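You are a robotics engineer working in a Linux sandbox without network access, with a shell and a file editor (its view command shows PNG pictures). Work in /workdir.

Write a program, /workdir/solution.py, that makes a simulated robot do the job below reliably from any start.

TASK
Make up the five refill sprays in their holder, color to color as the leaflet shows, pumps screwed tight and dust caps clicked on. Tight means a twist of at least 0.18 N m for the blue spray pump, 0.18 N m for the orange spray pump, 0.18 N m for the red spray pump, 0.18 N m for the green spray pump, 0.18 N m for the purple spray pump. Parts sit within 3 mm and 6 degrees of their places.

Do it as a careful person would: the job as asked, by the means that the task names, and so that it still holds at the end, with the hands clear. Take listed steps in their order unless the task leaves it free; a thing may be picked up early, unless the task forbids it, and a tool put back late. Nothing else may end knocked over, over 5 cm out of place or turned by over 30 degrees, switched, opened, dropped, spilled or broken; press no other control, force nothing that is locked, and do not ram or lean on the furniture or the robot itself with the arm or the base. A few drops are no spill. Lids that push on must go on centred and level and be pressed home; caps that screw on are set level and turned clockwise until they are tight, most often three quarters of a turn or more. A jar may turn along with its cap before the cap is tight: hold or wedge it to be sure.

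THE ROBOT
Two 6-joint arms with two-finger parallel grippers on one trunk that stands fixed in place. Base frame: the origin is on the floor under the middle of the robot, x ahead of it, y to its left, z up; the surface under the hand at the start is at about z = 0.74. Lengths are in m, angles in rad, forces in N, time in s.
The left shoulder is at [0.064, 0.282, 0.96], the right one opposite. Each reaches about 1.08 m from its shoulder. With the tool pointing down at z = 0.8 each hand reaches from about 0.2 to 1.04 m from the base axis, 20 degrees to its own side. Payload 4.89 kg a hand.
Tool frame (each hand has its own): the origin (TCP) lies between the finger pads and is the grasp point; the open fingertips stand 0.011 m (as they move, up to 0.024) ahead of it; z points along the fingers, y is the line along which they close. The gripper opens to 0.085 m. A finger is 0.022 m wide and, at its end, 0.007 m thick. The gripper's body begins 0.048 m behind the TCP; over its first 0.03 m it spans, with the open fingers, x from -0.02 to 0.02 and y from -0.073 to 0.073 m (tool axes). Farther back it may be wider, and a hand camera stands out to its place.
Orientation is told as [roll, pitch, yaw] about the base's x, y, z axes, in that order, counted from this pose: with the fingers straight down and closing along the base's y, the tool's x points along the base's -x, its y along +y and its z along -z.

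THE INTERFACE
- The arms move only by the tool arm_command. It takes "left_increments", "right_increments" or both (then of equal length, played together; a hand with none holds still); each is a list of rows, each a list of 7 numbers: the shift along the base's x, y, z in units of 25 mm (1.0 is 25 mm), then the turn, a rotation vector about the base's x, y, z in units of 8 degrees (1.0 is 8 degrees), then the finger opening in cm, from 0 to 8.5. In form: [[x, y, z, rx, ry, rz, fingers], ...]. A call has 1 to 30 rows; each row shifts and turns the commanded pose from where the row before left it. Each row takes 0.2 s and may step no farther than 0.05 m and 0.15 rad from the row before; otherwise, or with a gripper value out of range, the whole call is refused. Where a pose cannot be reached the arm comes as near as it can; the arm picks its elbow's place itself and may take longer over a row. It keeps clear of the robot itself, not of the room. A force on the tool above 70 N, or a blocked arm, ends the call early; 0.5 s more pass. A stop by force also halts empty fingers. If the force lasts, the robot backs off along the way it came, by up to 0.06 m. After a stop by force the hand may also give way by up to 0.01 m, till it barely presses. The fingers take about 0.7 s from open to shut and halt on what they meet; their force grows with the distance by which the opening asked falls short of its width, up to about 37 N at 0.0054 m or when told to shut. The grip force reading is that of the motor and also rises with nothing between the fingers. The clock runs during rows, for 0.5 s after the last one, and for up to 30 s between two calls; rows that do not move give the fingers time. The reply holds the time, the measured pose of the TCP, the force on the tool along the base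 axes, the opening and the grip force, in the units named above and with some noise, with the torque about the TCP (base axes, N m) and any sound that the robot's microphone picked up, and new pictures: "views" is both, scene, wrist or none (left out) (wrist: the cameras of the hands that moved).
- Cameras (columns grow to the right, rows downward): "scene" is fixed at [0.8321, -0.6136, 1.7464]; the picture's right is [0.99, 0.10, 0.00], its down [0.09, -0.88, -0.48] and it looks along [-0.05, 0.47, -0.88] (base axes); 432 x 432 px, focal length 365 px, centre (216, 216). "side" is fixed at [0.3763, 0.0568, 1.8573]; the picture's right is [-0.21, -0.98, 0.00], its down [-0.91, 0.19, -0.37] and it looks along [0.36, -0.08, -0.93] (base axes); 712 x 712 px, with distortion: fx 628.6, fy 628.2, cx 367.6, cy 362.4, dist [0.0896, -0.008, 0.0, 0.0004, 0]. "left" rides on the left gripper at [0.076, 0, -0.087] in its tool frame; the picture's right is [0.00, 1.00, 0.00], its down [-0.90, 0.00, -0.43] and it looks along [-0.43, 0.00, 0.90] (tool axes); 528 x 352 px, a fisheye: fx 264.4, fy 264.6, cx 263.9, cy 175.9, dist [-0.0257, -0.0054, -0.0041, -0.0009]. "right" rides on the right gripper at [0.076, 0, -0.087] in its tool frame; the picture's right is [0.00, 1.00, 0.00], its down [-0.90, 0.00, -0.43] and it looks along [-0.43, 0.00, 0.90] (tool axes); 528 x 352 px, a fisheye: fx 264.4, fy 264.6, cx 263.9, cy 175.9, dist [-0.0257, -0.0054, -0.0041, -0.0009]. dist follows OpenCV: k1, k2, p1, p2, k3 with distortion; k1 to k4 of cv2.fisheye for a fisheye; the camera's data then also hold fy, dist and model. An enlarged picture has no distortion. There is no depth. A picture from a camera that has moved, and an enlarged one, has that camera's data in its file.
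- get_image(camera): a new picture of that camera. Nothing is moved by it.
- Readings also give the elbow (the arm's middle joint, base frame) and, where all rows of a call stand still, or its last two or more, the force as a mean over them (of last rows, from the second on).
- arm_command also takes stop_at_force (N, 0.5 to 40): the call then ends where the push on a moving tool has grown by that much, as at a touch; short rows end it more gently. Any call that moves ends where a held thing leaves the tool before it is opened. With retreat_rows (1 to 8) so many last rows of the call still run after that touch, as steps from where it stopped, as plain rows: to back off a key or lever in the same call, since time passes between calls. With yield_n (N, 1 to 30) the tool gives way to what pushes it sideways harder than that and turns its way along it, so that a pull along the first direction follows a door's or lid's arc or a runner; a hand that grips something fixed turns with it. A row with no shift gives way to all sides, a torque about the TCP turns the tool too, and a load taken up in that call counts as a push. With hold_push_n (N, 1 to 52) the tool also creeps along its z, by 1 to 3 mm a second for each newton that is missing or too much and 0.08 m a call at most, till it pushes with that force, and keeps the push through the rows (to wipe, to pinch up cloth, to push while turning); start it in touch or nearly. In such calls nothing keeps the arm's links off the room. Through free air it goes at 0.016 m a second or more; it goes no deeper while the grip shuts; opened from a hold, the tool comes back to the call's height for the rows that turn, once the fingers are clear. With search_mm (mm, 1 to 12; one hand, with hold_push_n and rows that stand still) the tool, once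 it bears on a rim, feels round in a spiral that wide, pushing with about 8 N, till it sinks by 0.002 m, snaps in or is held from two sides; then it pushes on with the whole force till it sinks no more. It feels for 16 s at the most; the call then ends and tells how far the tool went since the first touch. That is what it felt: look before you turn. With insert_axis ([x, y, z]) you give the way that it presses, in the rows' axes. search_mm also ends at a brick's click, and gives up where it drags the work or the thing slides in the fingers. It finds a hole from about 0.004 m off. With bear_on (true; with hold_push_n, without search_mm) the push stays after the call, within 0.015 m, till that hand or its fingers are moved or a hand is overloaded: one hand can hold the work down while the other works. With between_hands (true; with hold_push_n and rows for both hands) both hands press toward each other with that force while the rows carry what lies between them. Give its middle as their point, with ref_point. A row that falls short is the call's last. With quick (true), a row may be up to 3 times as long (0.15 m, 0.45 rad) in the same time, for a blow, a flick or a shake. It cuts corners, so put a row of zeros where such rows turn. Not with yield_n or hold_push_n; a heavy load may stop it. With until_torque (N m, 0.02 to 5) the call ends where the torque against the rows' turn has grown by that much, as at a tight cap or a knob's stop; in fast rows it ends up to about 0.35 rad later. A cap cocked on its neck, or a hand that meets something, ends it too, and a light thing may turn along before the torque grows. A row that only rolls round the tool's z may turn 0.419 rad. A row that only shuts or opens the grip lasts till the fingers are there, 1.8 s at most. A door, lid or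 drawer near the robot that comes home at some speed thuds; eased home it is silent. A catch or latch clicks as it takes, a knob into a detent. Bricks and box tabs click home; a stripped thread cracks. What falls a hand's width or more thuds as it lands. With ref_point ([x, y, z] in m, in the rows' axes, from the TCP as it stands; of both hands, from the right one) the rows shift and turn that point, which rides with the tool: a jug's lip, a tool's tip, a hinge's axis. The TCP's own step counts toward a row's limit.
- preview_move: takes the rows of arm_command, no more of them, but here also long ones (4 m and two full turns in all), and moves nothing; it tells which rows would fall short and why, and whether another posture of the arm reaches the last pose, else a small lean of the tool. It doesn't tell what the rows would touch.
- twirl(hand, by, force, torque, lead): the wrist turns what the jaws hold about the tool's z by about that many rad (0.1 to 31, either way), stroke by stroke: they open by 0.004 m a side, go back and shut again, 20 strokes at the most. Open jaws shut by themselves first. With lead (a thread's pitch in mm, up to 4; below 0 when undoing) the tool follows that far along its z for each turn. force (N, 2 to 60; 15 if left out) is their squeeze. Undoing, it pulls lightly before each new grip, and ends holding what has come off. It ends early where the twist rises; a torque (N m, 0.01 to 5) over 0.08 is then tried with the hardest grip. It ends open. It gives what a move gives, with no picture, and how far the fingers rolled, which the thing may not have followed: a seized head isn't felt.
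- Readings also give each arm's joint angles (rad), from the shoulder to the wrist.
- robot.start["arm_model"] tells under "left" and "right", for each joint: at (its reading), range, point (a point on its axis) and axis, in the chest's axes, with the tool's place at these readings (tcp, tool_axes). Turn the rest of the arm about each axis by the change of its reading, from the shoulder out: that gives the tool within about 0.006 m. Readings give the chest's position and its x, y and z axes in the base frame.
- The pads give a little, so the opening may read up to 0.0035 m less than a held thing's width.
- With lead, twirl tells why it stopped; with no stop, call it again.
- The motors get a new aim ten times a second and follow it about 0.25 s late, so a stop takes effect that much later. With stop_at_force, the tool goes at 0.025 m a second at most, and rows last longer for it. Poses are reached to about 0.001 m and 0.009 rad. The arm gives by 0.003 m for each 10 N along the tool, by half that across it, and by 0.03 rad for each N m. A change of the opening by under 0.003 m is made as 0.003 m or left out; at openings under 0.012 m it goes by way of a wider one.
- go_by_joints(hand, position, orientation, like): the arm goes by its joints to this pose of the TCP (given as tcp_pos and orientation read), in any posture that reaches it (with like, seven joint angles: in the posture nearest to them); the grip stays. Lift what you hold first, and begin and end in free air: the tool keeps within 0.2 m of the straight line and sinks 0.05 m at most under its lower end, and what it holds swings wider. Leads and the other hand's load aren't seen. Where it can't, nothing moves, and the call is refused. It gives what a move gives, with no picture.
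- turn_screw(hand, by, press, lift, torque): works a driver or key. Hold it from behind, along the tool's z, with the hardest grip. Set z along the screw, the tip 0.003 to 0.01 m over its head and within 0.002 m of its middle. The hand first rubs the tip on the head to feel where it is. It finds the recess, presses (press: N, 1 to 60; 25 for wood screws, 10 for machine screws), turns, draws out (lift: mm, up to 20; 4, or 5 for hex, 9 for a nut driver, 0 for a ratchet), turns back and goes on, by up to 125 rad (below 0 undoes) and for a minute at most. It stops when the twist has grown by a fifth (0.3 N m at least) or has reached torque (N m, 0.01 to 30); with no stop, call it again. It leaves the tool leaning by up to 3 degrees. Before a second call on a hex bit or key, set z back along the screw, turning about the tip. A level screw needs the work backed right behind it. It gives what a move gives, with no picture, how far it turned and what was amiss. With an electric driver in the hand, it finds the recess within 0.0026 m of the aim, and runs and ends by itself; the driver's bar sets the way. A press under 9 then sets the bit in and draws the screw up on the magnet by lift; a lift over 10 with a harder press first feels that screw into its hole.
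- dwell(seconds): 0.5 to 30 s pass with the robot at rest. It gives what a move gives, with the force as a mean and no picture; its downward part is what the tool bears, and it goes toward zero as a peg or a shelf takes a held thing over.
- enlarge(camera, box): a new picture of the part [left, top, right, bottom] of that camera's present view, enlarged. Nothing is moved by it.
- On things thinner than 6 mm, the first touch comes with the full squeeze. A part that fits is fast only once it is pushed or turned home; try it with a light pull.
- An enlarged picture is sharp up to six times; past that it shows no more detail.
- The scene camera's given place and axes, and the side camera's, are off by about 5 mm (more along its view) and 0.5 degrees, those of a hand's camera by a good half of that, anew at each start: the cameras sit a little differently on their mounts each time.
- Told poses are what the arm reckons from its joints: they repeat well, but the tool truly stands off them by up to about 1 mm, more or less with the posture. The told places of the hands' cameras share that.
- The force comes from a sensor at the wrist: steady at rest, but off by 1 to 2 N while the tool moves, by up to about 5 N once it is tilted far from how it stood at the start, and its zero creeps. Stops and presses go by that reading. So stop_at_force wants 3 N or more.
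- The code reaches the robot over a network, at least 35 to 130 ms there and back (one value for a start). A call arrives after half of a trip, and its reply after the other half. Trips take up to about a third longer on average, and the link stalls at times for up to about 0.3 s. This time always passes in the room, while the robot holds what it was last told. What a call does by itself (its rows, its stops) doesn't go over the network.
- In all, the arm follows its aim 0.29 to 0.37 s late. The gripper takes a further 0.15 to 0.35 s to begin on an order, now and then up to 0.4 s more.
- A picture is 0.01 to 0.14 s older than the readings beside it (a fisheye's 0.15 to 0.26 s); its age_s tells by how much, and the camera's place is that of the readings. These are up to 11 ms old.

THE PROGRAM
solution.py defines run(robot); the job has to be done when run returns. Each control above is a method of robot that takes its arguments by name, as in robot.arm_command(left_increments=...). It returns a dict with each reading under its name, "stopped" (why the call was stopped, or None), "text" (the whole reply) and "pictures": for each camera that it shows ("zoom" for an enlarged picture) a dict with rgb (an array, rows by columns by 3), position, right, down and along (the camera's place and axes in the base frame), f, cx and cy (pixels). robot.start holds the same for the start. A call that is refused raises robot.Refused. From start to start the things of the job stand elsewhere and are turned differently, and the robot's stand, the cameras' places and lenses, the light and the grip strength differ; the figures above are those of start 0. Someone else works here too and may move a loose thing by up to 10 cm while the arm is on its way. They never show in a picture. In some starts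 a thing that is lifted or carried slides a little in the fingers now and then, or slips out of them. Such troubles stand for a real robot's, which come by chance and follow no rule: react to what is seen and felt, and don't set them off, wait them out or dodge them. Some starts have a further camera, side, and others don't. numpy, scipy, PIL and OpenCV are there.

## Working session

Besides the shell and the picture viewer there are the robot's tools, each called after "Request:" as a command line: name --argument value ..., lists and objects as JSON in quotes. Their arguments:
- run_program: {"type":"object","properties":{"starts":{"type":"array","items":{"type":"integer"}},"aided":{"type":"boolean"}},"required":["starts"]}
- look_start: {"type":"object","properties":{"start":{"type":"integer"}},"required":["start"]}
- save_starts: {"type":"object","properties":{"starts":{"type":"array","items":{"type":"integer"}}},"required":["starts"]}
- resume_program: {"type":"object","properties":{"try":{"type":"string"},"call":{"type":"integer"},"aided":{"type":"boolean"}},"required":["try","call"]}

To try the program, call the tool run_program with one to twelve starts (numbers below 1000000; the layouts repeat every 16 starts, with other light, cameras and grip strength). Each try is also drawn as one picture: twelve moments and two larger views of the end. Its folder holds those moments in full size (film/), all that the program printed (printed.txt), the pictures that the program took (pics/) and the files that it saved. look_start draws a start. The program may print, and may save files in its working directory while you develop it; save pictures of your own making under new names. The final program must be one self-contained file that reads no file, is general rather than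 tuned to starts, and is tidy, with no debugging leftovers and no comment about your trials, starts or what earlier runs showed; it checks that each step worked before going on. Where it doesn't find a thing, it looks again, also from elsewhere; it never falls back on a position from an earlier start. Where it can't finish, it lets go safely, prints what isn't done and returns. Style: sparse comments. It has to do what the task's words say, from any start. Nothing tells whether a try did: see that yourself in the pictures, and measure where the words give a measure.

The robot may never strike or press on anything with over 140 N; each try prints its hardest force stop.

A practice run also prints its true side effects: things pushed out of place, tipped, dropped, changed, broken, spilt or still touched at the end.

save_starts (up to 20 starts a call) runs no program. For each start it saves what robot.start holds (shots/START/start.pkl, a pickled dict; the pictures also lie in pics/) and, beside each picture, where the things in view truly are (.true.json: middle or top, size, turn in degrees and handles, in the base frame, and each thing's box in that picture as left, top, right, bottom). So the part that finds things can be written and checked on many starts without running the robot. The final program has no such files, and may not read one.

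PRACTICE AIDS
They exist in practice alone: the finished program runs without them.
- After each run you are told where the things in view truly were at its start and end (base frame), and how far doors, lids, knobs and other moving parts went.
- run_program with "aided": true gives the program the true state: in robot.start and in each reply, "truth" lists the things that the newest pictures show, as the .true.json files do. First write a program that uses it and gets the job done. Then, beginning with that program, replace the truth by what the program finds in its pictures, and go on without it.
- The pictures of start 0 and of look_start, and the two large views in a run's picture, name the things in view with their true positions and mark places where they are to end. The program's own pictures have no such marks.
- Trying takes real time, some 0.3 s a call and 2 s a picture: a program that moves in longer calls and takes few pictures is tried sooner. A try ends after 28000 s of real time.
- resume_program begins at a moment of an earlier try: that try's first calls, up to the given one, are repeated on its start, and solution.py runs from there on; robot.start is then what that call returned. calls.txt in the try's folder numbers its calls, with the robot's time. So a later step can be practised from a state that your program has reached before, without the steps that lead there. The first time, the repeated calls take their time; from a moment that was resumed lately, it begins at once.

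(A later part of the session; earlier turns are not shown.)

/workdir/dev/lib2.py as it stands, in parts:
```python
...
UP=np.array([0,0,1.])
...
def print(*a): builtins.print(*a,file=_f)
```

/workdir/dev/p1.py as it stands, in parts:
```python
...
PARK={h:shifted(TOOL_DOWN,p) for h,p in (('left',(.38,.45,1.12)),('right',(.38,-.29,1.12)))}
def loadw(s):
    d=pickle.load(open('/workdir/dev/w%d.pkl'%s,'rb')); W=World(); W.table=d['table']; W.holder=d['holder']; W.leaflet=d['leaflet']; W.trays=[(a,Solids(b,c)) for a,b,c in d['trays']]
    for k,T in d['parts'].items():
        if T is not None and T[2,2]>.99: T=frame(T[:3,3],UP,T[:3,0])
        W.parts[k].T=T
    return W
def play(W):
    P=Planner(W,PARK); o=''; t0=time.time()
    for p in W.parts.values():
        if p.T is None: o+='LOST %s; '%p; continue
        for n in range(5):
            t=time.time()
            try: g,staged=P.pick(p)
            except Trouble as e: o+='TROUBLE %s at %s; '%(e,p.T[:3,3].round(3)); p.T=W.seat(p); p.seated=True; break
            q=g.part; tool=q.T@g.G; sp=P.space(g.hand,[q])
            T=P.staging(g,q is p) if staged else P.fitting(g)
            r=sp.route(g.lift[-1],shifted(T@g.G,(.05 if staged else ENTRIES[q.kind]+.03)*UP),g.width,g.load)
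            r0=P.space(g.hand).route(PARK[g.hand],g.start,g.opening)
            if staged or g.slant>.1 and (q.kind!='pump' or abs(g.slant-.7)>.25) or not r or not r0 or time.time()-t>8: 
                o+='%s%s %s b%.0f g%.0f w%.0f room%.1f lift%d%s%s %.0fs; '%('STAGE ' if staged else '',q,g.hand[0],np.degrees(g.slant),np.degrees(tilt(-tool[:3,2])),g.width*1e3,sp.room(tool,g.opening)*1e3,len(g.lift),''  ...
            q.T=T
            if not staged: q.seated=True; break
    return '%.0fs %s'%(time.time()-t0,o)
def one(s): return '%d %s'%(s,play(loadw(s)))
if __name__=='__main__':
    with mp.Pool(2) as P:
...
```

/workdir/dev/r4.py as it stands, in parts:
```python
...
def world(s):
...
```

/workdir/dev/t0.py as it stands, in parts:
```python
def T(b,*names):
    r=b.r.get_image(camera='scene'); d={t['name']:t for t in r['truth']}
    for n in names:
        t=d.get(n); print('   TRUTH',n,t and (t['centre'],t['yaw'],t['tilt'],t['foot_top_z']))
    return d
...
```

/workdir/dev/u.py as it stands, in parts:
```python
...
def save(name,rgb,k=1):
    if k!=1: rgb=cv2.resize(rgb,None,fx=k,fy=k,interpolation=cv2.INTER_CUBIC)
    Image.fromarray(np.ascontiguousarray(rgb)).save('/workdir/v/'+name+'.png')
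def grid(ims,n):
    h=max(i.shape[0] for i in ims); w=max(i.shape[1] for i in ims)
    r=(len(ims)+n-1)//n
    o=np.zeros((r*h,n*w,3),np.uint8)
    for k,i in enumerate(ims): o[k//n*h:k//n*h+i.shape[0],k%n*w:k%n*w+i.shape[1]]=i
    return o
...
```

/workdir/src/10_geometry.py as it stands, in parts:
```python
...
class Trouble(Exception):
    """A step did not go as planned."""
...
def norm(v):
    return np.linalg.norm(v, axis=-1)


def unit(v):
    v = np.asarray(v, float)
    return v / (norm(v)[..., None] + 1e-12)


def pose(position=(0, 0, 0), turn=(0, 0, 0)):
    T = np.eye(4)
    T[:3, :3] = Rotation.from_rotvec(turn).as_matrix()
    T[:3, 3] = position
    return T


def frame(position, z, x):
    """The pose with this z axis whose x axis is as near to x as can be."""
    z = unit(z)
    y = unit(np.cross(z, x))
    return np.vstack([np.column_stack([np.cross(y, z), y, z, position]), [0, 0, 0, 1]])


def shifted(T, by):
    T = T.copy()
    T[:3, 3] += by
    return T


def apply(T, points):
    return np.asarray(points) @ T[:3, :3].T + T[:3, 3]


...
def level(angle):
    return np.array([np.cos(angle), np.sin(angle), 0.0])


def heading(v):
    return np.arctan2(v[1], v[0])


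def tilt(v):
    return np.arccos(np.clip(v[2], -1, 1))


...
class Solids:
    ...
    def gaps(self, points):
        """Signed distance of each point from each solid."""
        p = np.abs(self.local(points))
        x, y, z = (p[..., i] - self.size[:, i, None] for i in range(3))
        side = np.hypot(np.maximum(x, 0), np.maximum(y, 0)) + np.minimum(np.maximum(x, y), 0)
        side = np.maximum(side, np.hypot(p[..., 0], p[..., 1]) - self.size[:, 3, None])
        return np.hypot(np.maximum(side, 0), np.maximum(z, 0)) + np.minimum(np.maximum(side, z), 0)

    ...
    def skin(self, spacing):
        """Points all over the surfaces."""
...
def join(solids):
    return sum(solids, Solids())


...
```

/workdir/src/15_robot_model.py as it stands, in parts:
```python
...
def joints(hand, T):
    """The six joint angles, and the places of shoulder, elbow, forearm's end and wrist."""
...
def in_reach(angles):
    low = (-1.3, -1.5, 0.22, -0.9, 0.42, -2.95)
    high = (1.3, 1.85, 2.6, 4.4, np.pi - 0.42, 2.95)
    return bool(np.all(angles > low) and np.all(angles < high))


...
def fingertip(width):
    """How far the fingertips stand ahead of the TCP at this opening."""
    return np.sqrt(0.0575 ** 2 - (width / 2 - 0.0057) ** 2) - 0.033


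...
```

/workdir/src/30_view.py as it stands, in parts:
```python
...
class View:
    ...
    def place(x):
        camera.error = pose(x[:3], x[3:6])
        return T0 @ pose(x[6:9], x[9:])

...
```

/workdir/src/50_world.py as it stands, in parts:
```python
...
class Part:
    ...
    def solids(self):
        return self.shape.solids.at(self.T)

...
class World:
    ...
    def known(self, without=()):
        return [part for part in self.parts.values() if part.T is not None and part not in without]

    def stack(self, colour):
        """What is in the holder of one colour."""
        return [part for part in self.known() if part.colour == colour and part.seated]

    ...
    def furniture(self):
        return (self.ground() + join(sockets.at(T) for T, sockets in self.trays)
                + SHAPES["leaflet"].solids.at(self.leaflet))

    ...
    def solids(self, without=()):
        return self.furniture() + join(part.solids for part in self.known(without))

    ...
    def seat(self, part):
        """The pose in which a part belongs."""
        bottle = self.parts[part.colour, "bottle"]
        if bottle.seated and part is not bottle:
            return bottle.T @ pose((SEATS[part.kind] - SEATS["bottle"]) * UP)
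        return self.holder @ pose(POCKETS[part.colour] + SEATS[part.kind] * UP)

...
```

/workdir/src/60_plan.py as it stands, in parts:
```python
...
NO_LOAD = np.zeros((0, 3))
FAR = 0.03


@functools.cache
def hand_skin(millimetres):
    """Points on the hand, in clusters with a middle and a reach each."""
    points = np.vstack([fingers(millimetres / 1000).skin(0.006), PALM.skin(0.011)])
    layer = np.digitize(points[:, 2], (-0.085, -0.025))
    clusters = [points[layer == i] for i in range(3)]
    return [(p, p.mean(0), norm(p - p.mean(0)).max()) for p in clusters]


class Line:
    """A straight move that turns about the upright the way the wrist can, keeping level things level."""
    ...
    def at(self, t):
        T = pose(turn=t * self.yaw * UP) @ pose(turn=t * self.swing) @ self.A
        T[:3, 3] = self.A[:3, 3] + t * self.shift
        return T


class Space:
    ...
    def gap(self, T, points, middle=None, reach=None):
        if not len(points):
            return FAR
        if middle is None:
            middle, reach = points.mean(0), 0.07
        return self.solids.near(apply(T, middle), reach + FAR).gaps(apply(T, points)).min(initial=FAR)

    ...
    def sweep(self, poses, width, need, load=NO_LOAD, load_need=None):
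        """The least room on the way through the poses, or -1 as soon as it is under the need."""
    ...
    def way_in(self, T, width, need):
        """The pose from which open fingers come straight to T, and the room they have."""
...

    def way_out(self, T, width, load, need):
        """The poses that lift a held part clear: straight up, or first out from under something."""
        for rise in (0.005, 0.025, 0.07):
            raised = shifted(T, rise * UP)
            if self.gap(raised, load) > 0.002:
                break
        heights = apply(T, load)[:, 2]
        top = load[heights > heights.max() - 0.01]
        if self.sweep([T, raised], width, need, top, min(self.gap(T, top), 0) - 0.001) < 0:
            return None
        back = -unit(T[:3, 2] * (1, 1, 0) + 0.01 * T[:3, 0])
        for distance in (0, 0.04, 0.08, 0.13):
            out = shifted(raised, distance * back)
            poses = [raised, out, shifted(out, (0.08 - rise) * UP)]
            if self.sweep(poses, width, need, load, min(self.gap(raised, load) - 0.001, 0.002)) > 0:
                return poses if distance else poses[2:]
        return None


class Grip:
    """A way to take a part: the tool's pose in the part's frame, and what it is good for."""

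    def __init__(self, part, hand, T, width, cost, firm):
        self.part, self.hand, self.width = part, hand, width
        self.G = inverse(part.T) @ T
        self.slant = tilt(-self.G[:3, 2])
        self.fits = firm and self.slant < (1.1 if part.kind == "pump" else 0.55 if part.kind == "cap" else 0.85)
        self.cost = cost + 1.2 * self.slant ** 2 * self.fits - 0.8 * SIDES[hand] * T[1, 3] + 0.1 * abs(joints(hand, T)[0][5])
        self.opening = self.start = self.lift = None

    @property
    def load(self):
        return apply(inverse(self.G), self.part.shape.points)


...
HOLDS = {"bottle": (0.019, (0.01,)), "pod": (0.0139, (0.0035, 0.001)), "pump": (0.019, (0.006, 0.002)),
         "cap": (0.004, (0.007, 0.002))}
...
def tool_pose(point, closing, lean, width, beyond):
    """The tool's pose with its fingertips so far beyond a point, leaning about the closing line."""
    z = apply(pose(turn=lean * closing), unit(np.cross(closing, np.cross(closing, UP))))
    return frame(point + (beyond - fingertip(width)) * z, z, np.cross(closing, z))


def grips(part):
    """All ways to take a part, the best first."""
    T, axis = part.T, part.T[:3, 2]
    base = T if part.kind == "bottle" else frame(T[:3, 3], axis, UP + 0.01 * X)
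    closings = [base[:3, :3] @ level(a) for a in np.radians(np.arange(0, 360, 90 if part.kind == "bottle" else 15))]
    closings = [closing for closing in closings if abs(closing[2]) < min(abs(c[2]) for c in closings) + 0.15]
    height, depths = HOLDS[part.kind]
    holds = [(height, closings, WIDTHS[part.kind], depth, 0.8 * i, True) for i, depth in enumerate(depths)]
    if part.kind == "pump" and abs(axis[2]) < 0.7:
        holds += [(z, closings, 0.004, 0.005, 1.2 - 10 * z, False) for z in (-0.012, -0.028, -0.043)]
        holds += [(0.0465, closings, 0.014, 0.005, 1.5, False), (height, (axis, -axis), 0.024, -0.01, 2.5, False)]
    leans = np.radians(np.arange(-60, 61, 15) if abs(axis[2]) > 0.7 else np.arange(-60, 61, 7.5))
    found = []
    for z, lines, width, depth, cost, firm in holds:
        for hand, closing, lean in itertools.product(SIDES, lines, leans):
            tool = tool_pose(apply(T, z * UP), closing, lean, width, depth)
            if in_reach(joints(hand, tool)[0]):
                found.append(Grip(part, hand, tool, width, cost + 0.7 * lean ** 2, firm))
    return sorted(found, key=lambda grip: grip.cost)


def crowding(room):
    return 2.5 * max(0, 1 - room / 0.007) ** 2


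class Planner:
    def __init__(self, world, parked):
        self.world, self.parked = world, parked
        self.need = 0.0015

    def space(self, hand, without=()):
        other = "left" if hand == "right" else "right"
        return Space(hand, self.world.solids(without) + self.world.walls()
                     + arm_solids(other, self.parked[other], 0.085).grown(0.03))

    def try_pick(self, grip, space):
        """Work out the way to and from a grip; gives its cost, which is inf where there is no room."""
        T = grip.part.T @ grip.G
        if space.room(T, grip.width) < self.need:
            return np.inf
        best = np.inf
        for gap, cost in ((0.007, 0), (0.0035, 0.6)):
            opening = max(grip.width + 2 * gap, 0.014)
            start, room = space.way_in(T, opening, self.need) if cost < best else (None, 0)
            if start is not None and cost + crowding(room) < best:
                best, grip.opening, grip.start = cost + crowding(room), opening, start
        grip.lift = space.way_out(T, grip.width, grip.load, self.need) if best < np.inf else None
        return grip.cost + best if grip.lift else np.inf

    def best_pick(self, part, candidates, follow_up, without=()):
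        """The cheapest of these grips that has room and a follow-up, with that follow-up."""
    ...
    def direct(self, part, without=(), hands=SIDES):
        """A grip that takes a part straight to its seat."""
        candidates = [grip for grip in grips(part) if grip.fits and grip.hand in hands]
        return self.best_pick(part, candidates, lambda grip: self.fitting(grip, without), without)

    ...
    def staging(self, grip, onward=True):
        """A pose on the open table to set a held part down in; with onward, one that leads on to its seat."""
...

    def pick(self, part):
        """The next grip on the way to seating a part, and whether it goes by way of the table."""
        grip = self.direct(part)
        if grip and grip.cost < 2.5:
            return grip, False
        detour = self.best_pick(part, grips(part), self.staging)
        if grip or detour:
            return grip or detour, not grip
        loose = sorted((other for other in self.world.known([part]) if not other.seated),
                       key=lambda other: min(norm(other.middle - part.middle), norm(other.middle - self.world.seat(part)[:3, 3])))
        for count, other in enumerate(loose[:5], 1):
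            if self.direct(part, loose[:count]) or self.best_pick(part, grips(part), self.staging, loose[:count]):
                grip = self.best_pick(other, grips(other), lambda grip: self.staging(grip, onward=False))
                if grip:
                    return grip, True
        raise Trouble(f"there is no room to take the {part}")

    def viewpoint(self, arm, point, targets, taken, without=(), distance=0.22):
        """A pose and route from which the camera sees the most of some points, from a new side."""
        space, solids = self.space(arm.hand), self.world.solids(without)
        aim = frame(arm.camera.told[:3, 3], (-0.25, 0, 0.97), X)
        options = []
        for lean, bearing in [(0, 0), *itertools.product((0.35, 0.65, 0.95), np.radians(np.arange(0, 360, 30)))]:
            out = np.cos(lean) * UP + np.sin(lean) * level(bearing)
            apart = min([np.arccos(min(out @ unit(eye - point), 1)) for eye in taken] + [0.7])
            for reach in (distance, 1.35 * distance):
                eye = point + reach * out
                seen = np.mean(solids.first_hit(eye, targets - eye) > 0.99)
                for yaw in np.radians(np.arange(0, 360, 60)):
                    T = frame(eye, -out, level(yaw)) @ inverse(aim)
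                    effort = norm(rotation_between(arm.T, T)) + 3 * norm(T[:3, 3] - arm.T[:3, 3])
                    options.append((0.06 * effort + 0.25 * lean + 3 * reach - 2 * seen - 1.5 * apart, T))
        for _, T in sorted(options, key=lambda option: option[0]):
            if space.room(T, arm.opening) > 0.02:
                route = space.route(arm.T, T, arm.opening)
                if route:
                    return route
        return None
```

```bash
cd /workdir/dev; export OMP_NUM_THREADS=1 OPENBLAS_NUM_THREADS=1
cat > p3.py <<'E'
from p1 import *
COL=dict(blue=(40,90,220),orange=(240,140,20),red=(220,30,30),green=(40,160,40),purple=(140,50,190))
def plan(W,c,half=.15,n=340,extra=()):
    im=np.full((n,n,3),235,np.uint8); k=n/2/half
    def draw(S,col,fill):
        for i in range(len(S)):
            pts=S[i:i+1].skin(.01) if S.size[i,:3].max()<.5 else None
            if pts is None: continue
            u=np.stack([n/2-(pts[:,1]-c[1])*k,n/2-(pts[:,0]-c[0])*k],1).round().astype(np.int32); h=cv2.convexHull(u)
            cv2.fillConvexPoly(im,h,col) if fill else cv2.polylines(im,[h],True,col,1)
    for p in W.known(): draw(p.shape.plain.at(p.T),(120,120,120),1); draw(p.shape.coloured.at(p.T),COL[p.colour],1)
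    draw(W.furniture(),(0,0,0),0)
    for S in extra: draw(S,(255,0,255),0)
    return im
if __name__=='__main__':
    ims=[]
    for s,c,k in eval(sys.argv[1]):
        W=loadw(s); p=W.parts[c,k]
        for q in W.parts.values():
            if KINDS.index(q.kind)<KINDS.index(k): q.T=W.seat(q); q.seated=True
        im=plan(W,p.middle); cv2.putText(im,'%d %s tilt%.0f'%(s,p,np.degrees(tilt(p.T[:3,2]))),(4,14),0,.5,(0,0,200)); ims.append(im)
    save('a',grid(ims,5))
E
python p3.py "[(s,c,'pump') for s,c in [(1,'red'),(1,'green'),(5,'red'),(7,'red'),(9,'red'),(9,'green'),(10,'purple'),(11,'red'),(11,'purple'),(12,'red'),(13,'purple'),(14,'red'),(14,'green'),(15,'green')]]+[(0,'purple','bottle')]"
```

```text
(no output)
```

View /workdir/v/a.png

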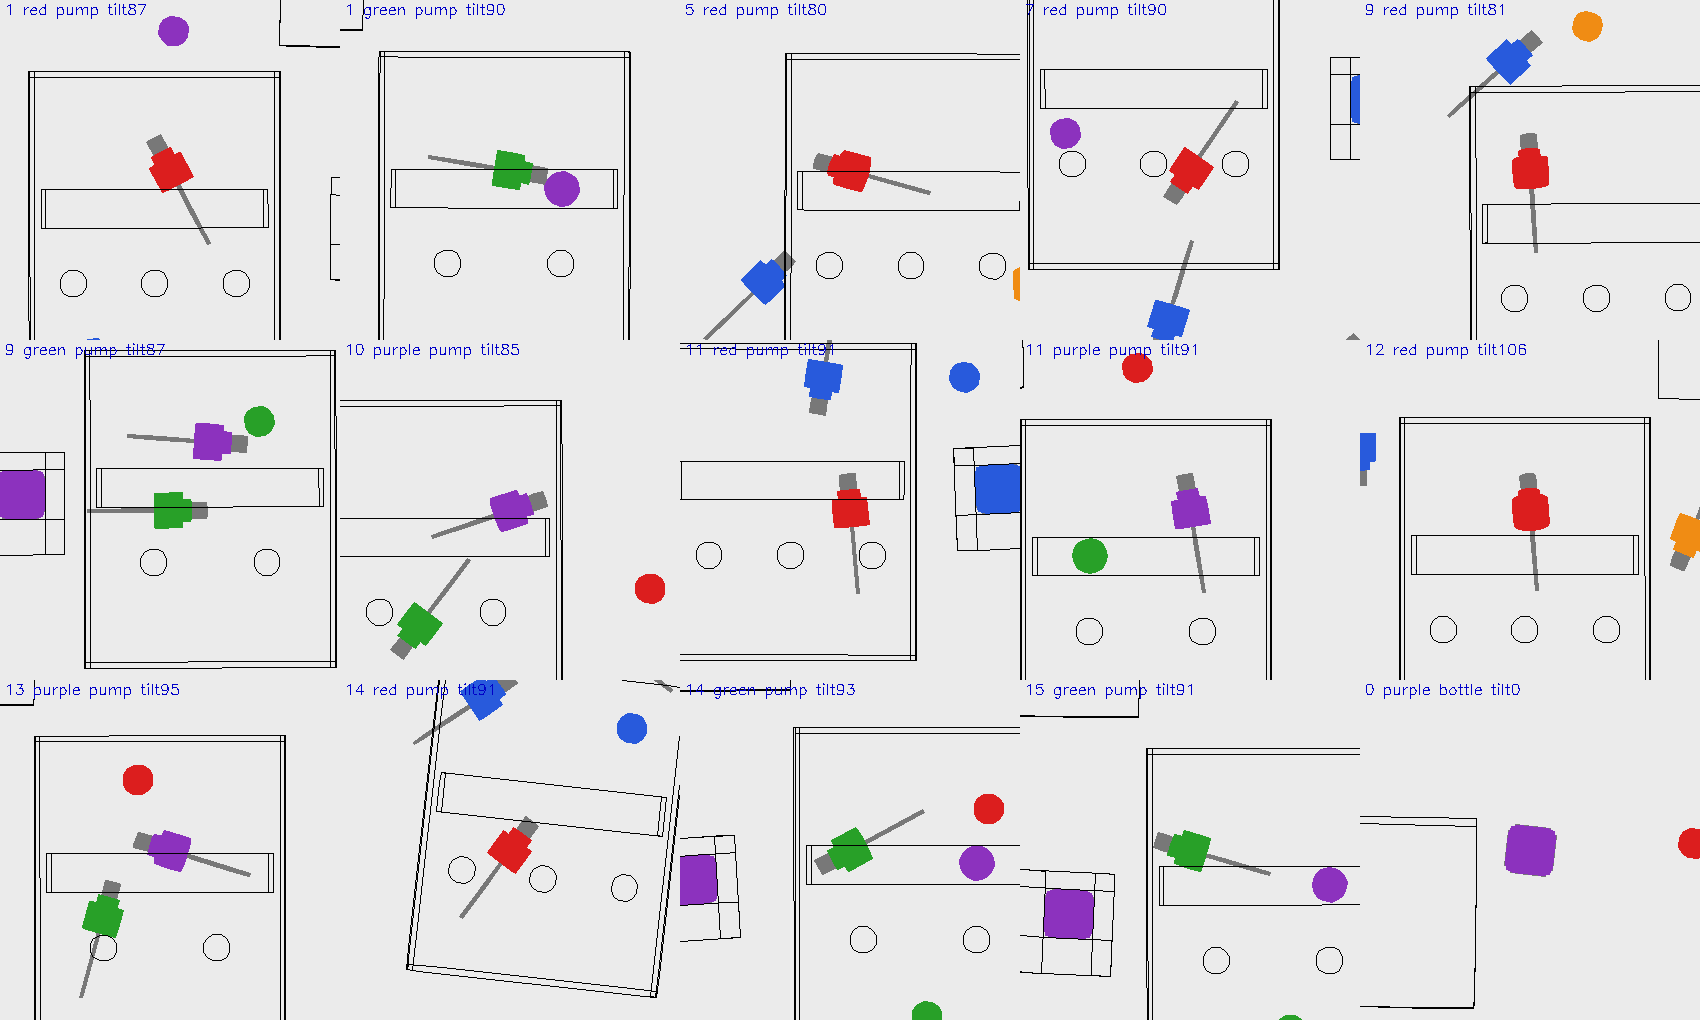

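```bash
cd /workdir; export OMP_NUM_THREADS=1 OPENBLAS_NUM_THREADS=1
python - <<'E'
p='/workdir/src/60_plan.py'; s=open(p).read()
a=s.index("        back = -unit(T[:3, 2] * (1, 1, 0)"); b=s.index("class Grip")
s=s[:a]+'''        load_need = min(self.gap(raised, load) - 0.001, 0.002)
        for distance in (0, 0.03, 0.06, 0.1):
            found = []
            for bearing in np.radians(np.arange(0, 360, 30)) if distance else (0,):
                out = shifted(raised, distance * level(bearing))
                poses = [raised, out, shifted(out, (0.08 - rise) * UP)]
                room = self.sweep(poses[::-1], width, need, load, load_need)
                if room > 0:
                    found.append((min(self.gap(shifted(out, z * UP), load) for z in (0.02, 0.04, 0.05, 0.06)), poses))
            if found and (max(gap for gap, _ in found) > 0.005 or distance == 0.1):
                poses = max(found, key=lambda way: way[0])[1]
                return poses if distance else poses[2:]
        return None


'''+s[b:]
a=s.index("def grips(part)"); b=s.index("def crowding")
s=s[:a]+'''def grips(part):
    """All ways to take a part, the best first."""
    T, axis = part.T, part.T[:3, 2]
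    lying = abs(axis[2]) < 0.7
    base = frame(T[:3, 3], axis, UP + 0.01 * X)

    def across(base, angles, slope=0.15):
        lines = [base[:3, :3] @ level(angle) for angle in np.radians(angles)]
        return [line for line in lines if abs(line[2]) < min(abs(other[2]) for other in lines) + slope]

    around = across(base, np.arange(0, 360, 15))
    closings = across(T, (0, 90, 180, 270)) if part.kind == "bottle" else around
    height, depths = HOLDS[part.kind]
    holds = [(height, closings, WIDTHS[part.kind], depth, 0.8 * i, True) for i, depth in enumerate(depths)]
    if part.kind == "bottle":
        holds += [(0.0425, around, 0.0236, 0.003, 1.5, False)]
    if part.kind == "pump" and lying:
        sloping = across(base, np.arange(0, 360, 15), 0.55)
        holds += [(z, sloping, 0.004, 0.005, 1.2 - 10 * z, False) for z in (-0.01, -0.028, -0.045)]
        holds += [(0.0465, sloping, 0.014, 0.004, 1.5, False), (height, (axis, -axis), 0.024, -0.01, 2.5, False)]
    found = []
    for z, lines, width, depth, cost, firm in holds:
        for hand, closing, lean in itertools.product(SIDES, lines, np.radians(np.arange(-60, 61, 7.5 if lying else 15))):
            tool = tool_pose(apply(T, z * UP), closing, lean, width, depth)
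            if in_reach(joints(hand, tool)[0]):
                found.append(Grip(part, hand, tool, width, cost + 0.7 * lean ** 2 + 2 * abs(closing[2]), firm))
    return sorted(found, key=lambda grip: grip.cost)


'''+s[b:]
open(p,'w').write(s)
E
cd dev; sed -i "s/if staged or g.slant>.1 and (q.kind!='pump' or abs(g.slant-.7)>.25)/if staged or g.slant>.6 and (q.kind!='pump' or g.slant>1.2)/" p1.py; timeout 570 python p1.py "range(16)"
```

```text
0 21s STAGE purple bottle r b30 g30 w24 room6.9 lift1 1s; STAGE orange pump l b111 g1 w31 room5.6 lift1 3s; STAGE red pump l b84 g15 w14 room5.0 lift3 4s; STAGE purple pump r b90 g30 w24 room11.8 lift3 3s; 
1 26s STAGE orange pump l b91 g1 w4 room12.3 lift1 9s; STAGE red pump l b80 g8 w14 room10.4 lift3 4s; STAGE green pump r b90 g30 w24 room4.4 lift3 4s; 
2 41s STAGE blue pump l b91 g30 w4 room6.4 lift1 3s; TROUBLE there is no room to take the purple pump at [ 0.84  -0.332  0.757]; 
3 9s 
4 15s STAGE red pump l b90 g19 w24 room4.8 lift3 4s; STAGE green pump r b107 g15 w4 room6.6 lift3 3s; 
5 23s STAGE green bottle l b30 g30 w42 room6.3 lift1 1s; STAGE blue pump l b88 g0 w31 room4.9 lift1 3s; TROUBLE there is no room to take the red pump at [0.823 0.273 0.757]; 
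6 13s STAGE purple pump r b96 g8 w4 room3.4 lift3 4s; 
7 23s STAGE red pump l b90 g8 w24 room8.3 lift3 7s; STAGE purple pump r b53 g38 w4 room4.7 lift1 5s; 
8 21s STAGE blue pump l b116 g30 w31 room3.6 lift1 5s; STAGE orange pump l b91 g0 w31 room10.5 lift1 3s; STAGE purple pump r b90 g0 w4 room4.5 lift1 5s; 
9 39s STAGE blue pump l b88 g0 w31 room6.4 lift1 3s; STAGE red pump l b74 g8 w31 room10.8 lift3 4s; TROUBLE there is no room to take the green pump at [ 0.79  -0.313  0.759]; STAGE purple pump r b90 g1 w24 room1.9 lift1 4s; 
10 27s red bottle r b15 g15 w42 room5.7 lift1 NOROUTE 1s; STAGE green bottle l b45 g45 w24 room17.1 lift1 1s; STAGE blue pump l b83 g8 w31 room4.7 lift1 3s; STAGE green pump r b76 g15 w4 room7.5 lift3 4s; TROUBLE there is no room to take the purple pump at [ 0.876 -0.366  0.759]; 
11 145s TROUBLE there is no room to take the red pump at [0.763 0.285 0.76 ]; TROUBLE there is no room to take the purple pump at [ 0.829 -0.362  0.759]; 
12 56s STAGE blue pump l b90 g0 w31 room5.4 lift1 3s; STAGE orange pump l b98 g8 w31 room4.4 lift1 5s; TROUBLE there is no room to take the red pump at [0.88  0.383 0.766]; 
13 29s STAGE blue pump l b130 g23 w31 room5.7 lift1 5s; STAGE red pump l b46 g45 w14 room3.4 lift3 NOROUTE0 7s; STAGE green pump r b107 g15 w31 room6.8 lift3 3s; STAGE purple pump r b90 g30 w24 room2.3 lift3 4s; 
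14 119s STAGE blue pump l b97 g8 w31 room4.0 lift1 3s; STAGE orange pump l b98 g8 w14 room9.3 lift3 2s; TROUBLE there is no room to take the red pump at [0.759 0.363 0.76 ]; TROUBLE there is no room to take the green pump at [ 0.831 -0.327  0.759]; 
15 19s orange bottle l b45 g45 w42 room2.9 lift1 0s; TROUBLE there is no room to take the green pump at [ 0.884 -0.217  0.759]; 
```

```bash
cd /workdir/dev; export OMP_NUM_THREADS=1 OPENBLAS_NUM_THREADS=1
cat > p2.py <<'E'
from p1 import *
np.set_printoptions(precision=3,suppress=True,linewidth=200)
def one(a):
    s,c,k=a; W=loadw(s); P=Planner(W,PARK); p=W.parts[c,k]
    for q in W.parts.values():
        if KINDS.index(q.kind)<KINDS.index(k): q.T=W.seat(q); q.seated=True
    o='== %d %s %s axis %s\n'%(s,p,p.T[:3,3],p.T[:3,2]); R=[]; SP={h:P.space(h,[p]) for h in SIDES}
    for g in grips(p):
        sp=SP[g.hand]; T=p.T@g.G; op=max(.014,g.width+.007); R.append((min(sp.room(T,g.width),sp.room(T,op)),op,g,T,sp))
    for r,op,g,T,sp in sorted(R,key=lambda x:-x[0])[:4]:
        pts=np.vstack([c[0] for c in hand_skin(round(op*1000))]); G=sp.solids.gaps(apply(T,pts)); i,j=np.unravel_index(G.argmin(),G.shape)
        o+=' '.join(map(str,(g.hand[0],'b%.0f w%.0f h%.0f'%(np.degrees(g.slant),g.width*1e3,apply(g.G,[0,0,.02])[2]*1e3),'z',T[:3,2],'room %.1f'%(r*1e3),pts[j],sp.solids.size[i,:3],'in',sp.way_in(T,op,.0015)[1]>0,'out',bool(sp.way_out(T,g.width,g.load,.0015)),'stage',P.staging(g) is not None)))+'\n'
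    return o
with mp.Pool(2) as P:
    for o in P.imap(one,eval(sys.argv[1])): print(o,end='',flush=True)
E
timeout 570 python p2.py "[(s,c,'pump') for s,c in [(2,'purple'),(5,'red'),(9,'green'),(10,'purple'),(11,'red'),(11,'purple'),(12,'red'),(14,'red'),(14,'green'),(15,'green')]]"
```

```text
== 2 purple pump [ 0.84  -0.332  0.757] axis [0.893 0.449 0.015]
r b89 w14 h47 z [-0.002  0.004 -1.   ] room 10.0 [ 0.011 -0.018  0.024] [0.14  0.11  0.002] in True out False stage True
r b89 w14 h47 z [-0.002  0.004 -1.   ] room 10.0 [-0.011  0.018  0.024] [0.14  0.11  0.002] in True out False stage True
r b82 w14 h47 z [-0.119 -0.055 -0.991] room 8.6 [-0.011 -0.018  0.024] [0.14  0.11  0.002] in True out False stage True
r b82 w14 h47 z [-0.119 -0.055 -0.991] room 8.6 [0.011 0.018 0.024] [0.14  0.11  0.002] in True out False stage True
== 5 red pump [0.823 0.273 0.757] axis [0.268 0.949 0.166]
l b80 w4 h-45 z [-0.009  0.003 -1.   ] room -0.6 [-0.019 -0.007 -0.043] [0.017 0.1   0.002] in False out False stage True
l b80 w4 h-45 z [-0.009  0.003 -1.   ] room -0.6 [ 0.019  0.007 -0.043] [0.017 0.1   0.002] in False out False stage True
l b80 w4 h-10 z [-0.009  0.003 -1.   ] room -1.4 [ 0.008 -0.008 -0.037] [0.017 0.1   0.002] in False out False stage True
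l b80 w4 h-10 z [-0.009  0.003 -1.   ] room -1.4 [-0.008  0.008 -0.037] [0.017 0.1   0.002] in False out False stage True
== 9 green pump [ 0.79  -0.313  0.759] axis [ 0.006 -0.999  0.053]
r b90 w24 h19 z [ 0.609 -0.038 -0.792] room 15.3 [0.011 0.016 0.013] [0.012 0.012 0.01 ] in True out False stage True
r b90 w24 h19 z [ 0.707 -0.033 -0.706] room 12.4 [0.011 0.02  0.011] [0.012 0.012 0.01 ] in True out False stage True
r b90 w24 h19 z [ 0.5   -0.043 -0.865] room 10.4 [-0.019 -0.017 -0.014] [0.017 0.1   0.002] in True out False stage True
r b90 w24 h19 z [ 0.794 -0.027 -0.608] room 8.0 [ 0.095  0.01  -0.078] [0.003 0.11  0.006] in True out False stage True
== 10 purple pump [ 0.876 -0.366  0.759] axis [ 0.319 -0.945  0.079]
r b85 w4 h-45 z [-0.009 -0.003 -1.   ] room -0.2 [-0.019  0.008 -0.037] [0.017 0.1   0.002] in False out False stage True
r b85 w4 h-45 z [-0.009 -0.003 -1.   ] room -0.2 [ 0.019 -0.008 -0.037] [0.017 0.1   0.002] in False out False stage True
r b85 w4 h-28 z [-0.009 -0.003 -1.   ] room -0.9 [ 0.014 -0.021 -0.032] [0.017 0.1   0.002] in False out False stage True
r b85 w4 h-28 z [-0.009 -0.003 -1.   ] room -0.9 [-0.014  0.021 -0.032] [0.017 0.1   0.002] in False out False stage True
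== 11 red pump [0.763 0.285 0.76 ] axis [ 0.995  0.094 -0.018]
l b121 w31 h18 z [ 0.498  0.048 -0.866] room 7.7 [-0.011 -0.037  0.009] [0.017 0.002 0.036] in True out False stage True
r b121 w31 h18 z [ 0.498  0.048 -0.866] room 7.7 [-0.011 -0.037  0.009] [0.017 0.002 0.036] in True out False stage True
r b121 w31 h18 z [ 0.498  0.048 -0.866] room 7.7 [0.011 0.037 0.009] [0.017 0.002 0.036] in True out False stage True
l b129 w31 h18 z [ 0.606  0.058 -0.793] room 7.0 [ 0.011 -0.026  0.023] [0.14  0.11  0.002] in True out False stage True
== 11 purple pump [ 0.829 -0.362  0.759] axis [ 0.987  0.16  -0.019]
r b91 w14 h46 z [-0.     0.002 -1.   ] room 10.2 [ 0.011 -0.018  0.024] [0.14  0.11  0.002] in True out False stage True
r b91 w14 h46 z [-0.     0.002 -1.   ] room 10.2 [-0.011  0.018  0.024] [0.14  0.11  0.002] in True out False stage True
r b76 w31 h19 z [-0.256 -0.04  -0.966] room 9.9 [ 0.019  0.032 -0.023] [0.017 0.1   0.002] in True out False stage True
r b76 w31 h19 z [-0.256 -0.04  -0.966] room 9.9 [-0.019 -0.032 -0.023] [0.017 0.1   0.002] in True out False stage True
== 12 red pump [0.88  0.383 0.766] axis [ 0.958  0.075 -0.275]
l b151 w4 h-44 z [ 0.705  0.055 -0.707] room 12.7 [-0.011 -0.029 -0.   ] [0.017 0.1   0.002] in True out False stage True
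l b159 w4 h-44 z [ 0.793  0.155 -0.589] room 11.5 [ 0.011 -0.025  0.011] [0.017 0.1   0.002] in True out False stage True
l b158 w4 h-44 z [ 0.791  0.062 -0.609] room 10.5 [ 0.095 -0.021 -0.078] [0.003 0.11  0.006] in True out False stage True
l b91 w31 h19 z [-0.258 -0.019 -0.966] room 10.2 [ 0.019  0.033 -0.017] [0.017 0.1   0.002] in True out False stage True
== 14 red pump [0.759 0.363 0.76 ] axis [ 0.803 -0.596 -0.015]
l b121 w4 h-45 z [ 0.399 -0.302 -0.866] room 5.8 [-0.011  0.014  0.024] [0.012 0.012 0.01 ] in True out False stage True
l b121 w4 h-45 z [ 0.399 -0.302 -0.866] room 5.8 [ 0.011 -0.014  0.024] [0.012 0.012 0.01 ] in True out False stage True
l b106 w4 h-45 z [ 0.354  0.041 -0.934] room 5.7 [ 0.011 -0.014  0.024] [0.14  0.11  0.002] in True out False stage True
l b106 w4 h-45 z [ 0.354  0.041 -0.934] room 5.7 [-0.011  0.014  0.024] [0.14  0.11  0.002] in True out False stage True
== 14 green pump [ 0.831 -0.327  0.759] axis [-0.473  0.88  -0.046]
r b115 w4 h-45 z [-0.396  0.225 -0.89 ] room 4.1 [ 0.013 -0.039 -0.018] [0.017 0.1   0.002] in True out False stage True
r b115 w4 h-45 z [-0.396  0.225 -0.89 ] room 4.1 [-0.013  0.039 -0.018] [0.017 0.1   0.002] in True out False stage True
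r b86 w4 h-45 z [-0.39  -0.343 -0.855] room 3.8 [0.011 0.021 0.022] [0.14  0.11  0.002] in False out False stage True
r b86 w4 h-45 z [-0.39  -0.343 -0.855] room 3.8 [-0.011 -0.021  0.022] [0.14  0.11  0.002] in False out False stage True
== 15 green pump [ 0.884 -0.217  0.759] axis [ 0.285  0.958 -0.014]
r b91 w4 h-28 z [-0.009  0.003 -1.   ] room -1.7 [-0.013  0.029 -0.03 ] [0.017 0.1   0.002] in False out False stage True
r b91 w4 h-28 z [-0.009  0.003 -1.   ] room -1.7 [ 0.013 -0.029 -0.03 ] [0.017 0.1   0.002] in False out False stage True
r b128 w14 h46 z [-0.207  0.7   -0.683] room -1.7 [-0.013 -0.047 -0.029] [0.017 0.1   0.002] in False out False stage True
r b91 w4 h-10 z [-0.009  0.003 -1.   ] room -1.7 [-0.013  0.04  -0.031] [0.017 0.1   0.002] in False out False stage True
```

```bash
cd /workdir; export OMP_NUM_THREADS=1 OPENBLAS_NUM_THREADS=1
python - <<'E'
p='/workdir/src/60_plan.py'; s=open(p).read()
a=s.index("    def way_out"); b=s.index("class Grip")
s=s[:a]+'''    def way_out(self, T, width, load, need):
        """The poses that lift a held part clear: straight up, or first out from under something."""
        for rise in (0.007, 0.025, 0.07):
            raised = shifted(T, rise * UP)
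            if self.gap(raised, load) > 0.002:
                break
        heights = apply(T, load)[:, 2]
        top = load[heights > heights.max() - 0.01]
        if self.sweep([T, raised], width, need, top, min(self.gap(T, top), 0) - 0.001) < 0:
            return None
        load_need = min(self.gap(raised, load) - 0.0005, 0.004)
        if self.sweep([shifted(T, 0.08 * UP), raised], width, need, load, load_need) > 0:
            return [shifted(T, 0.08 * UP)]
        for distance, slope in itertools.product((0.03, 0.05, 0.07, 0.1), (0, 0.4, 1)):
            for bearing in heading(-T[:3, 2]) + np.radians(sorted(range(-160, 181, 20), key=abs)):
                out = shifted(raised, distance * level(bearing) + min(slope * distance, 0.06) * UP)
                poses = [raised, out, shifted(out, max(T[2, 3] + 0.08 - out[2, 3], 0.01) * UP)]
                if self.sweep(poses[::-1], width, need, load, load_need) > 0:
                    return poses
        return None


'''+s[b:]
s=s.replace('''        sloping = across(base, np.arange(0, 360, 15), 0.55)
        holds += [(z, sloping, 0.004, 0.005, 1.2 - 10 * z, False) for z in (-0.01, -0.028, -0.045)]
        holds += [(0.0465, sloping, 0.014, 0.004, 1.5, False), (height, (axis, -axis), 0.024, -0.01, 2.5, False)]
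''','''        holds += [(z, around, 0.004, 0.005, 1.2 - 10 * z, False) for z in (-0.01, -0.028, -0.043)]
        holds += [(0.0465, around, 0.014, 0.004, 1.5, False), (height, (axis, -axis), 0.024, -0.01, 2.5, False)]
''').replace(" + 2 * abs(closing[2]), firm",", firm")
s=s.replace('''    def across(base, angles, slope=0.15):''','''    def across(base, angles):''').replace("for other in lines) + slope]","for other in lines) + 0.15]")
s=s.replace('''def crowding(room):''','''def pinches(part, random):
    """Makeshift grips, drawn at random, that are only good for getting a part out of a tight place."""
    points, axis = part.solids.skin(0.002), part.T[:3, 2]
    found = []
    for _ in range(30000):
        closing = level(random.uniform(0, 2 * np.pi)) + random.normal(0, 0.2) * UP
        closing, lean = unit(closing), random.uniform(-1.2, 1.2)
        askew = min(np.arcsin(abs(closing @ axis)), np.arccos(abs(closing @ axis)))
        if askew > 0.4:
            continue
        T = tool_pose(points[random.integers(len(points))] + random.normal(0, 0.005, 3), closing, lean, 0.02, 0)
        x, y, z = apply(inverse(T), points).T
        outside = np.maximum(np.abs(x) - 0.011, z - fingertip(0.02))
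        pinched, brushed = outside < -0.0025, outside < 0.0015
        if pinched.sum() < 8 or np.ptp(y[brushed]) > min(np.ptp(y[pinched]) + 0.002, 0.06):
            continue
        low, high = y[pinched].min(), y[pinched].max()
        ends = [np.column_stack([x, z])[pinched & (np.abs(y - end) < 0.0008)] for end in (low, high)]
        apart = max(cv2.pointPolygonTest(cv2.convexHull(np.float32(a)), tuple(point), True)
                    for a, b in (ends, ends[::-1]) for point in b[::max(1, len(b) // 6)])
        if -apart < 0.3 * (high - low):
            T = T @ pose((0, (low + high) / 2, fingertip(0.02) - fingertip(high - low)))
            cost = 3 + 3 * askew + 0.7 * lean ** 2 - 0.3 * np.log(pinched.sum())
            found += [Grip(part, hand, T, high - low, cost, False) for hand in SIDES if in_reach(joints(hand, T)[0])]
    return sorted(found, key=lambda grip: grip.cost)


def crowding(room):''')
a=s.index("    def pick(self, part)"); b=s.index("    def viewpoint")
s=s[:a]+'''    def pick(self, part):
        """The next grip on the way to seating a part, and whether it is only to set something down elsewhere."""
        grip = self.direct(part)
        if grip:
            return grip, False
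        grip = self.best_pick(part, grips(part), self.staging)
        seat = self.world.seat(part)[:3, 3]
        loose = [(min(norm(other.middle - part.middle), norm(other.middle - seat)), other)
                 for other in self.world.known([part]) if not other.seated]
        loose = [other for distance, other in sorted(loose, key=lambda pair: pair[0]) if distance < 0.13]
        for count, other in enumerate(loose, 1):
            if not grip and (self.direct(part, loose[:count]) or self.best_pick(part, grips(part), self.staging, loose[:count])):
                grip = self.best_pick(other, grips(other), self.aside)
        grip = grip or self.best_pick(part, pinches(part, self.random), self.aside)
        for other in loose:
            grip = grip or self.best_pick(other, grips(other), self.aside)
        if not grip:
            raise Trouble(f"there is no room to take the {part}")
        return grip, True

    def aside(self, grip):
        return self.staging(grip, onward=False)

'''+s[b:]
s=s.replace("        self.need = 0.0015\n","        self.need, self.random = 0.0015, np.random.default_rng(0)\n")
open(p,'w').write(s)
E
cd dev; sed -i "s/T=P.staging(g,q is p) if staged else P.fitting(g)/T=(lambda t:P.aside(g) if t is None else t)(P.staging(g)) if staged else P.fitting(g)/" p1.py;  timeout 570 python p1.py "[2,5,9,10,11,12,14,15]"
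```

```text
2 11s STAGE blue pump l b90 g23 w24 room6.3 lift1 1s; STAGE purple pump r b74 g15 w31 room6.0 lift3 1s; 
5 18s STAGE green bottle l b30 g30 w42 room6.3 lift1 1s; STAGE blue pump l b88 g0 w31 room4.9 lift1 2s; STAGE red pump l b83 g20 w48 room5.6 lift3 8s; 
9 71s STAGE blue pump l b88 g0 w31 room6.4 lift1 1s; STAGE red pump l b74 g8 w31 room10.8 lift3 2s; STAGE purple pump r b90 g1 w24 room1.9 lift1 19s; STAGE green cap r b0 g0 w27 room11.5 lift1 14s; STAGE red cap r b15 g15 w27 room9.1 lift3 15s; TROUBLE there is no room to take the green pump at [ 0.79  -0.313  0.759]; 
10 23s red bottle r b15 g15 w42 room5.7 lift1 NOROUTE 1s; STAGE green bottle l b45 g45 w24 room17.1 lift1 1s; STAGE blue pump l b83 g8 w31 room4.7 lift1 2s; STAGE green pump r b76 g15 w4 room7.5 lift3 2s; STAGE purple pump r b86 g9 w47 room2.9 lift3 11s; 
11 10s STAGE red pump l b129 g38 w31 room5.0 lift3 2s; STAGE purple pump r b84 g8 w31 room3.8 lift3 3s; 
12 63s STAGE blue pump l b90 g0 w31 room5.4 lift1 1s; STAGE orange pump l b98 g8 w31 room4.4 lift1 2s; STAGE red pump l b154 g50 w5 room9.5 lift3 53s; 
14 37s STAGE blue pump l b97 g8 w31 room4.0 lift1 1s; STAGE orange pump l b98 g8 w14 room9.3 lift3 1s; STAGE red pump l b121 g30 w4 room3.4 lift3 3s; STAGE red cap r b15 g15 w27 room7.9 lift1 14s; TROUBLE there is no room to take the green pump at [ 0.831 -0.327  0.759]; 
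15 15s orange bottle l b45 g45 w42 room2.9 lift1 0s; STAGE green pump r b88 g3 w49 room7.4 lift3 8s; 
```

```bash
cd /workdir; export OMP_NUM_THREADS=1 OPENBLAS_NUM_THREADS=1
python - <<'E'
p='/workdir/src/60_plan.py'; s=open(p).read()
a=s.index("    def way_out"); b=s.index("class Grip")
s=s[:a]+'''    def way_out(self, T, width, load, need, standing):
        """The poses that lift a held part clear: straight up, or first out from under something."""
        clear = (rise for rise in (0.007, 0.025) if not standing or self.gap(shifted(T, rise * UP), load) > 0.002)
        raised, lifted = shifted(T, next(clear, 0.07) * UP), shifted(T, 0.08 * UP)
        heights = apply(T, load)[:, 2]
        top = load[heights > heights.max() - 0.01]
        if self.sweep([T, lifted], width, need, top if standing else load, min(self.gap(T, load), 0.002) - 0.0005) > 0:
            if standing or self.sweep([shifted(T, 0.02 * UP), lifted], width, need, load, 0.003) > 0:
                return [lifted]
        if self.sweep([T, raised], width, need) < 0:
            return None
        for *shift, yaw in ESCAPES:
            out = shifted(raised @ pose(turn=yaw * raised[2, :3]), shift)
            up = shifted(out, max(lifted[2, 3] - out[2, 3], 0.01) * UP)
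            if all(self.gap(shifted(out, share * (up - out)[:3, 3]), load) > 0.005 for share in (0.6, 0.3, 0.8)):
                begun = Line(self.hand, raised, out).at(0.01 / norm(np.array(shift)))
                if self.sweep([up, out, begun], width, need + 0.001, load, 0.0025) > 0 and self.room(begun, width) > need:
                    return [raised, out, up]
        return None


'''+s[b:]
s=s.replace('''FAR = 0.03
''','''FAR = 0.03
# Shifts and turns that may bring a part out from under something, the smallest first.
ESCAPES = sorted(([*distance * level(bearing) + min(slope * distance, 0.06) * UP, yaw]
                  for distance, bearing, slope, yaw in itertools.product(
                      (0.02, 0.035, 0.05, 0.07, 0.1), np.radians(np.arange(0, 360, 20)), (0, 0.4, 1), (0, 0.6, -0.6))),
                 key=lambda step: np.linalg.norm(step[:3]) + 0.15 * abs(step[3]))
''')
s=s.replace("space.way_out(T, grip.width, grip.load, self.need) if best < np.inf else None","best < np.inf and space.way_out(T, grip.width, grip.load, self.need, grip.part.T[2, 2] > 0.95)")
open(p,'w').write(s)
E
cd dev; timeout 580 python p1.py "range(16)"
```

```text
0 11s STAGE purple bottle r b30 g30 w24 room6.9 lift1 1s; STAGE orange pump l b111 g1 w31 room5.6 lift1 1s; STAGE red pump l b69 g15 w14 room3.0 lift3 2s; STAGE purple pump r b90 g30 w24 room11.8 lift3 1s; 
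1 15s STAGE orange pump l b91 g1 w4 room12.3 lift1 5s; STAGE red pump l b80 g8 w14 room10.4 lift3 2s; STAGE green pump r b90 g30 w24 room4.4 lift3 2s; 
2 8s STAGE blue pump l b90 g23 w24 room6.3 lift1 1s; STAGE purple pump r b74 g15 w31 room6.0 lift3 1s; 
3 7s 
4 8s STAGE red pump l b90 g19 w24 room4.8 lift3 2s; 
5 16s STAGE green bottle l b30 g30 w42 room6.3 lift1 1s; STAGE blue pump l b88 g0 w31 room4.9 lift1 1s; STAGE red pump l b83 g20 w48 room5.6 lift3 7s; 
6 8s STAGE purple pump r b104 g15 w4 room5.3 lift3 2s; 
7 13s STAGE red pump l b90 g8 w24 room8.3 lift3 2s; STAGE purple pump r b53 g38 w4 room4.7 lift1 3s; 
8 13s STAGE blue pump l b116 g30 w31 room3.6 lift1 2s; STAGE orange pump l b91 g0 w31 room10.5 lift1 1s; STAGE purple pump r b90 g0 w4 room4.5 lift1 3s; 
9 16s STAGE blue pump l b88 g0 w31 room6.4 lift1 1s; STAGE red pump l b74 g8 w31 room10.8 lift3 4s; STAGE green pump r b90 g30 w24 room10.7 lift3 2s; STAGE purple pump r b90 g1 w24 room1.9 lift1 2s; 
10 29s red bottle r b15 g15 w42 room5.7 lift1 NOROUTE 1s; STAGE green bottle l b45 g45 w24 room17.1 lift1 1s; STAGE blue pump l b83 g8 w31 room4.7 lift1 2s; STAGE green pump r b76 g15 w4 room7.5 lift3 2s; STAGE purple pump r b87 g11 w48 room3.4 lift3 16s; 
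11 11s STAGE red pump l b129 g38 w31 room5.0 lift3 2s; STAGE purple pump r b76 g15 w31 room7.7 lift3 2s; 
12 19s STAGE blue pump l b90 g0 w31 room5.4 lift1 2s; STAGE orange pump l b98 g8 w31 room4.4 lift1 3s; STAGE red pump l b106 g0 w14 room5.9 lift3 7s; 
13 173s STAGE blue pump l b130 g23 w31 room5.7 lift1 3s; STAGE red pump l b46 g45 w14 room3.4 lift3 NOROUTE0 4s; STAGE green pump r b92 g0 w4 room12.0 lift3 152s; STAGE purple pump r b89 g20 w47 room5.3 lift3 7s; 
14 28s STAGE blue pump l b97 g8 w31 room4.0 lift1 2s; STAGE orange pump l b98 g8 w14 room9.3 lift3 1s; STAGE red pump l b121 g30 w4 room3.4 lift3 4s; STAGE green pump r b128 g37 w5 room3.6 lift3 15s; 
15 18s orange bottle l b45 g45 w42 room2.9 lift1 0s; STAGE green pump r b88 g3 w49 room7.4 lift3 11s; 
```

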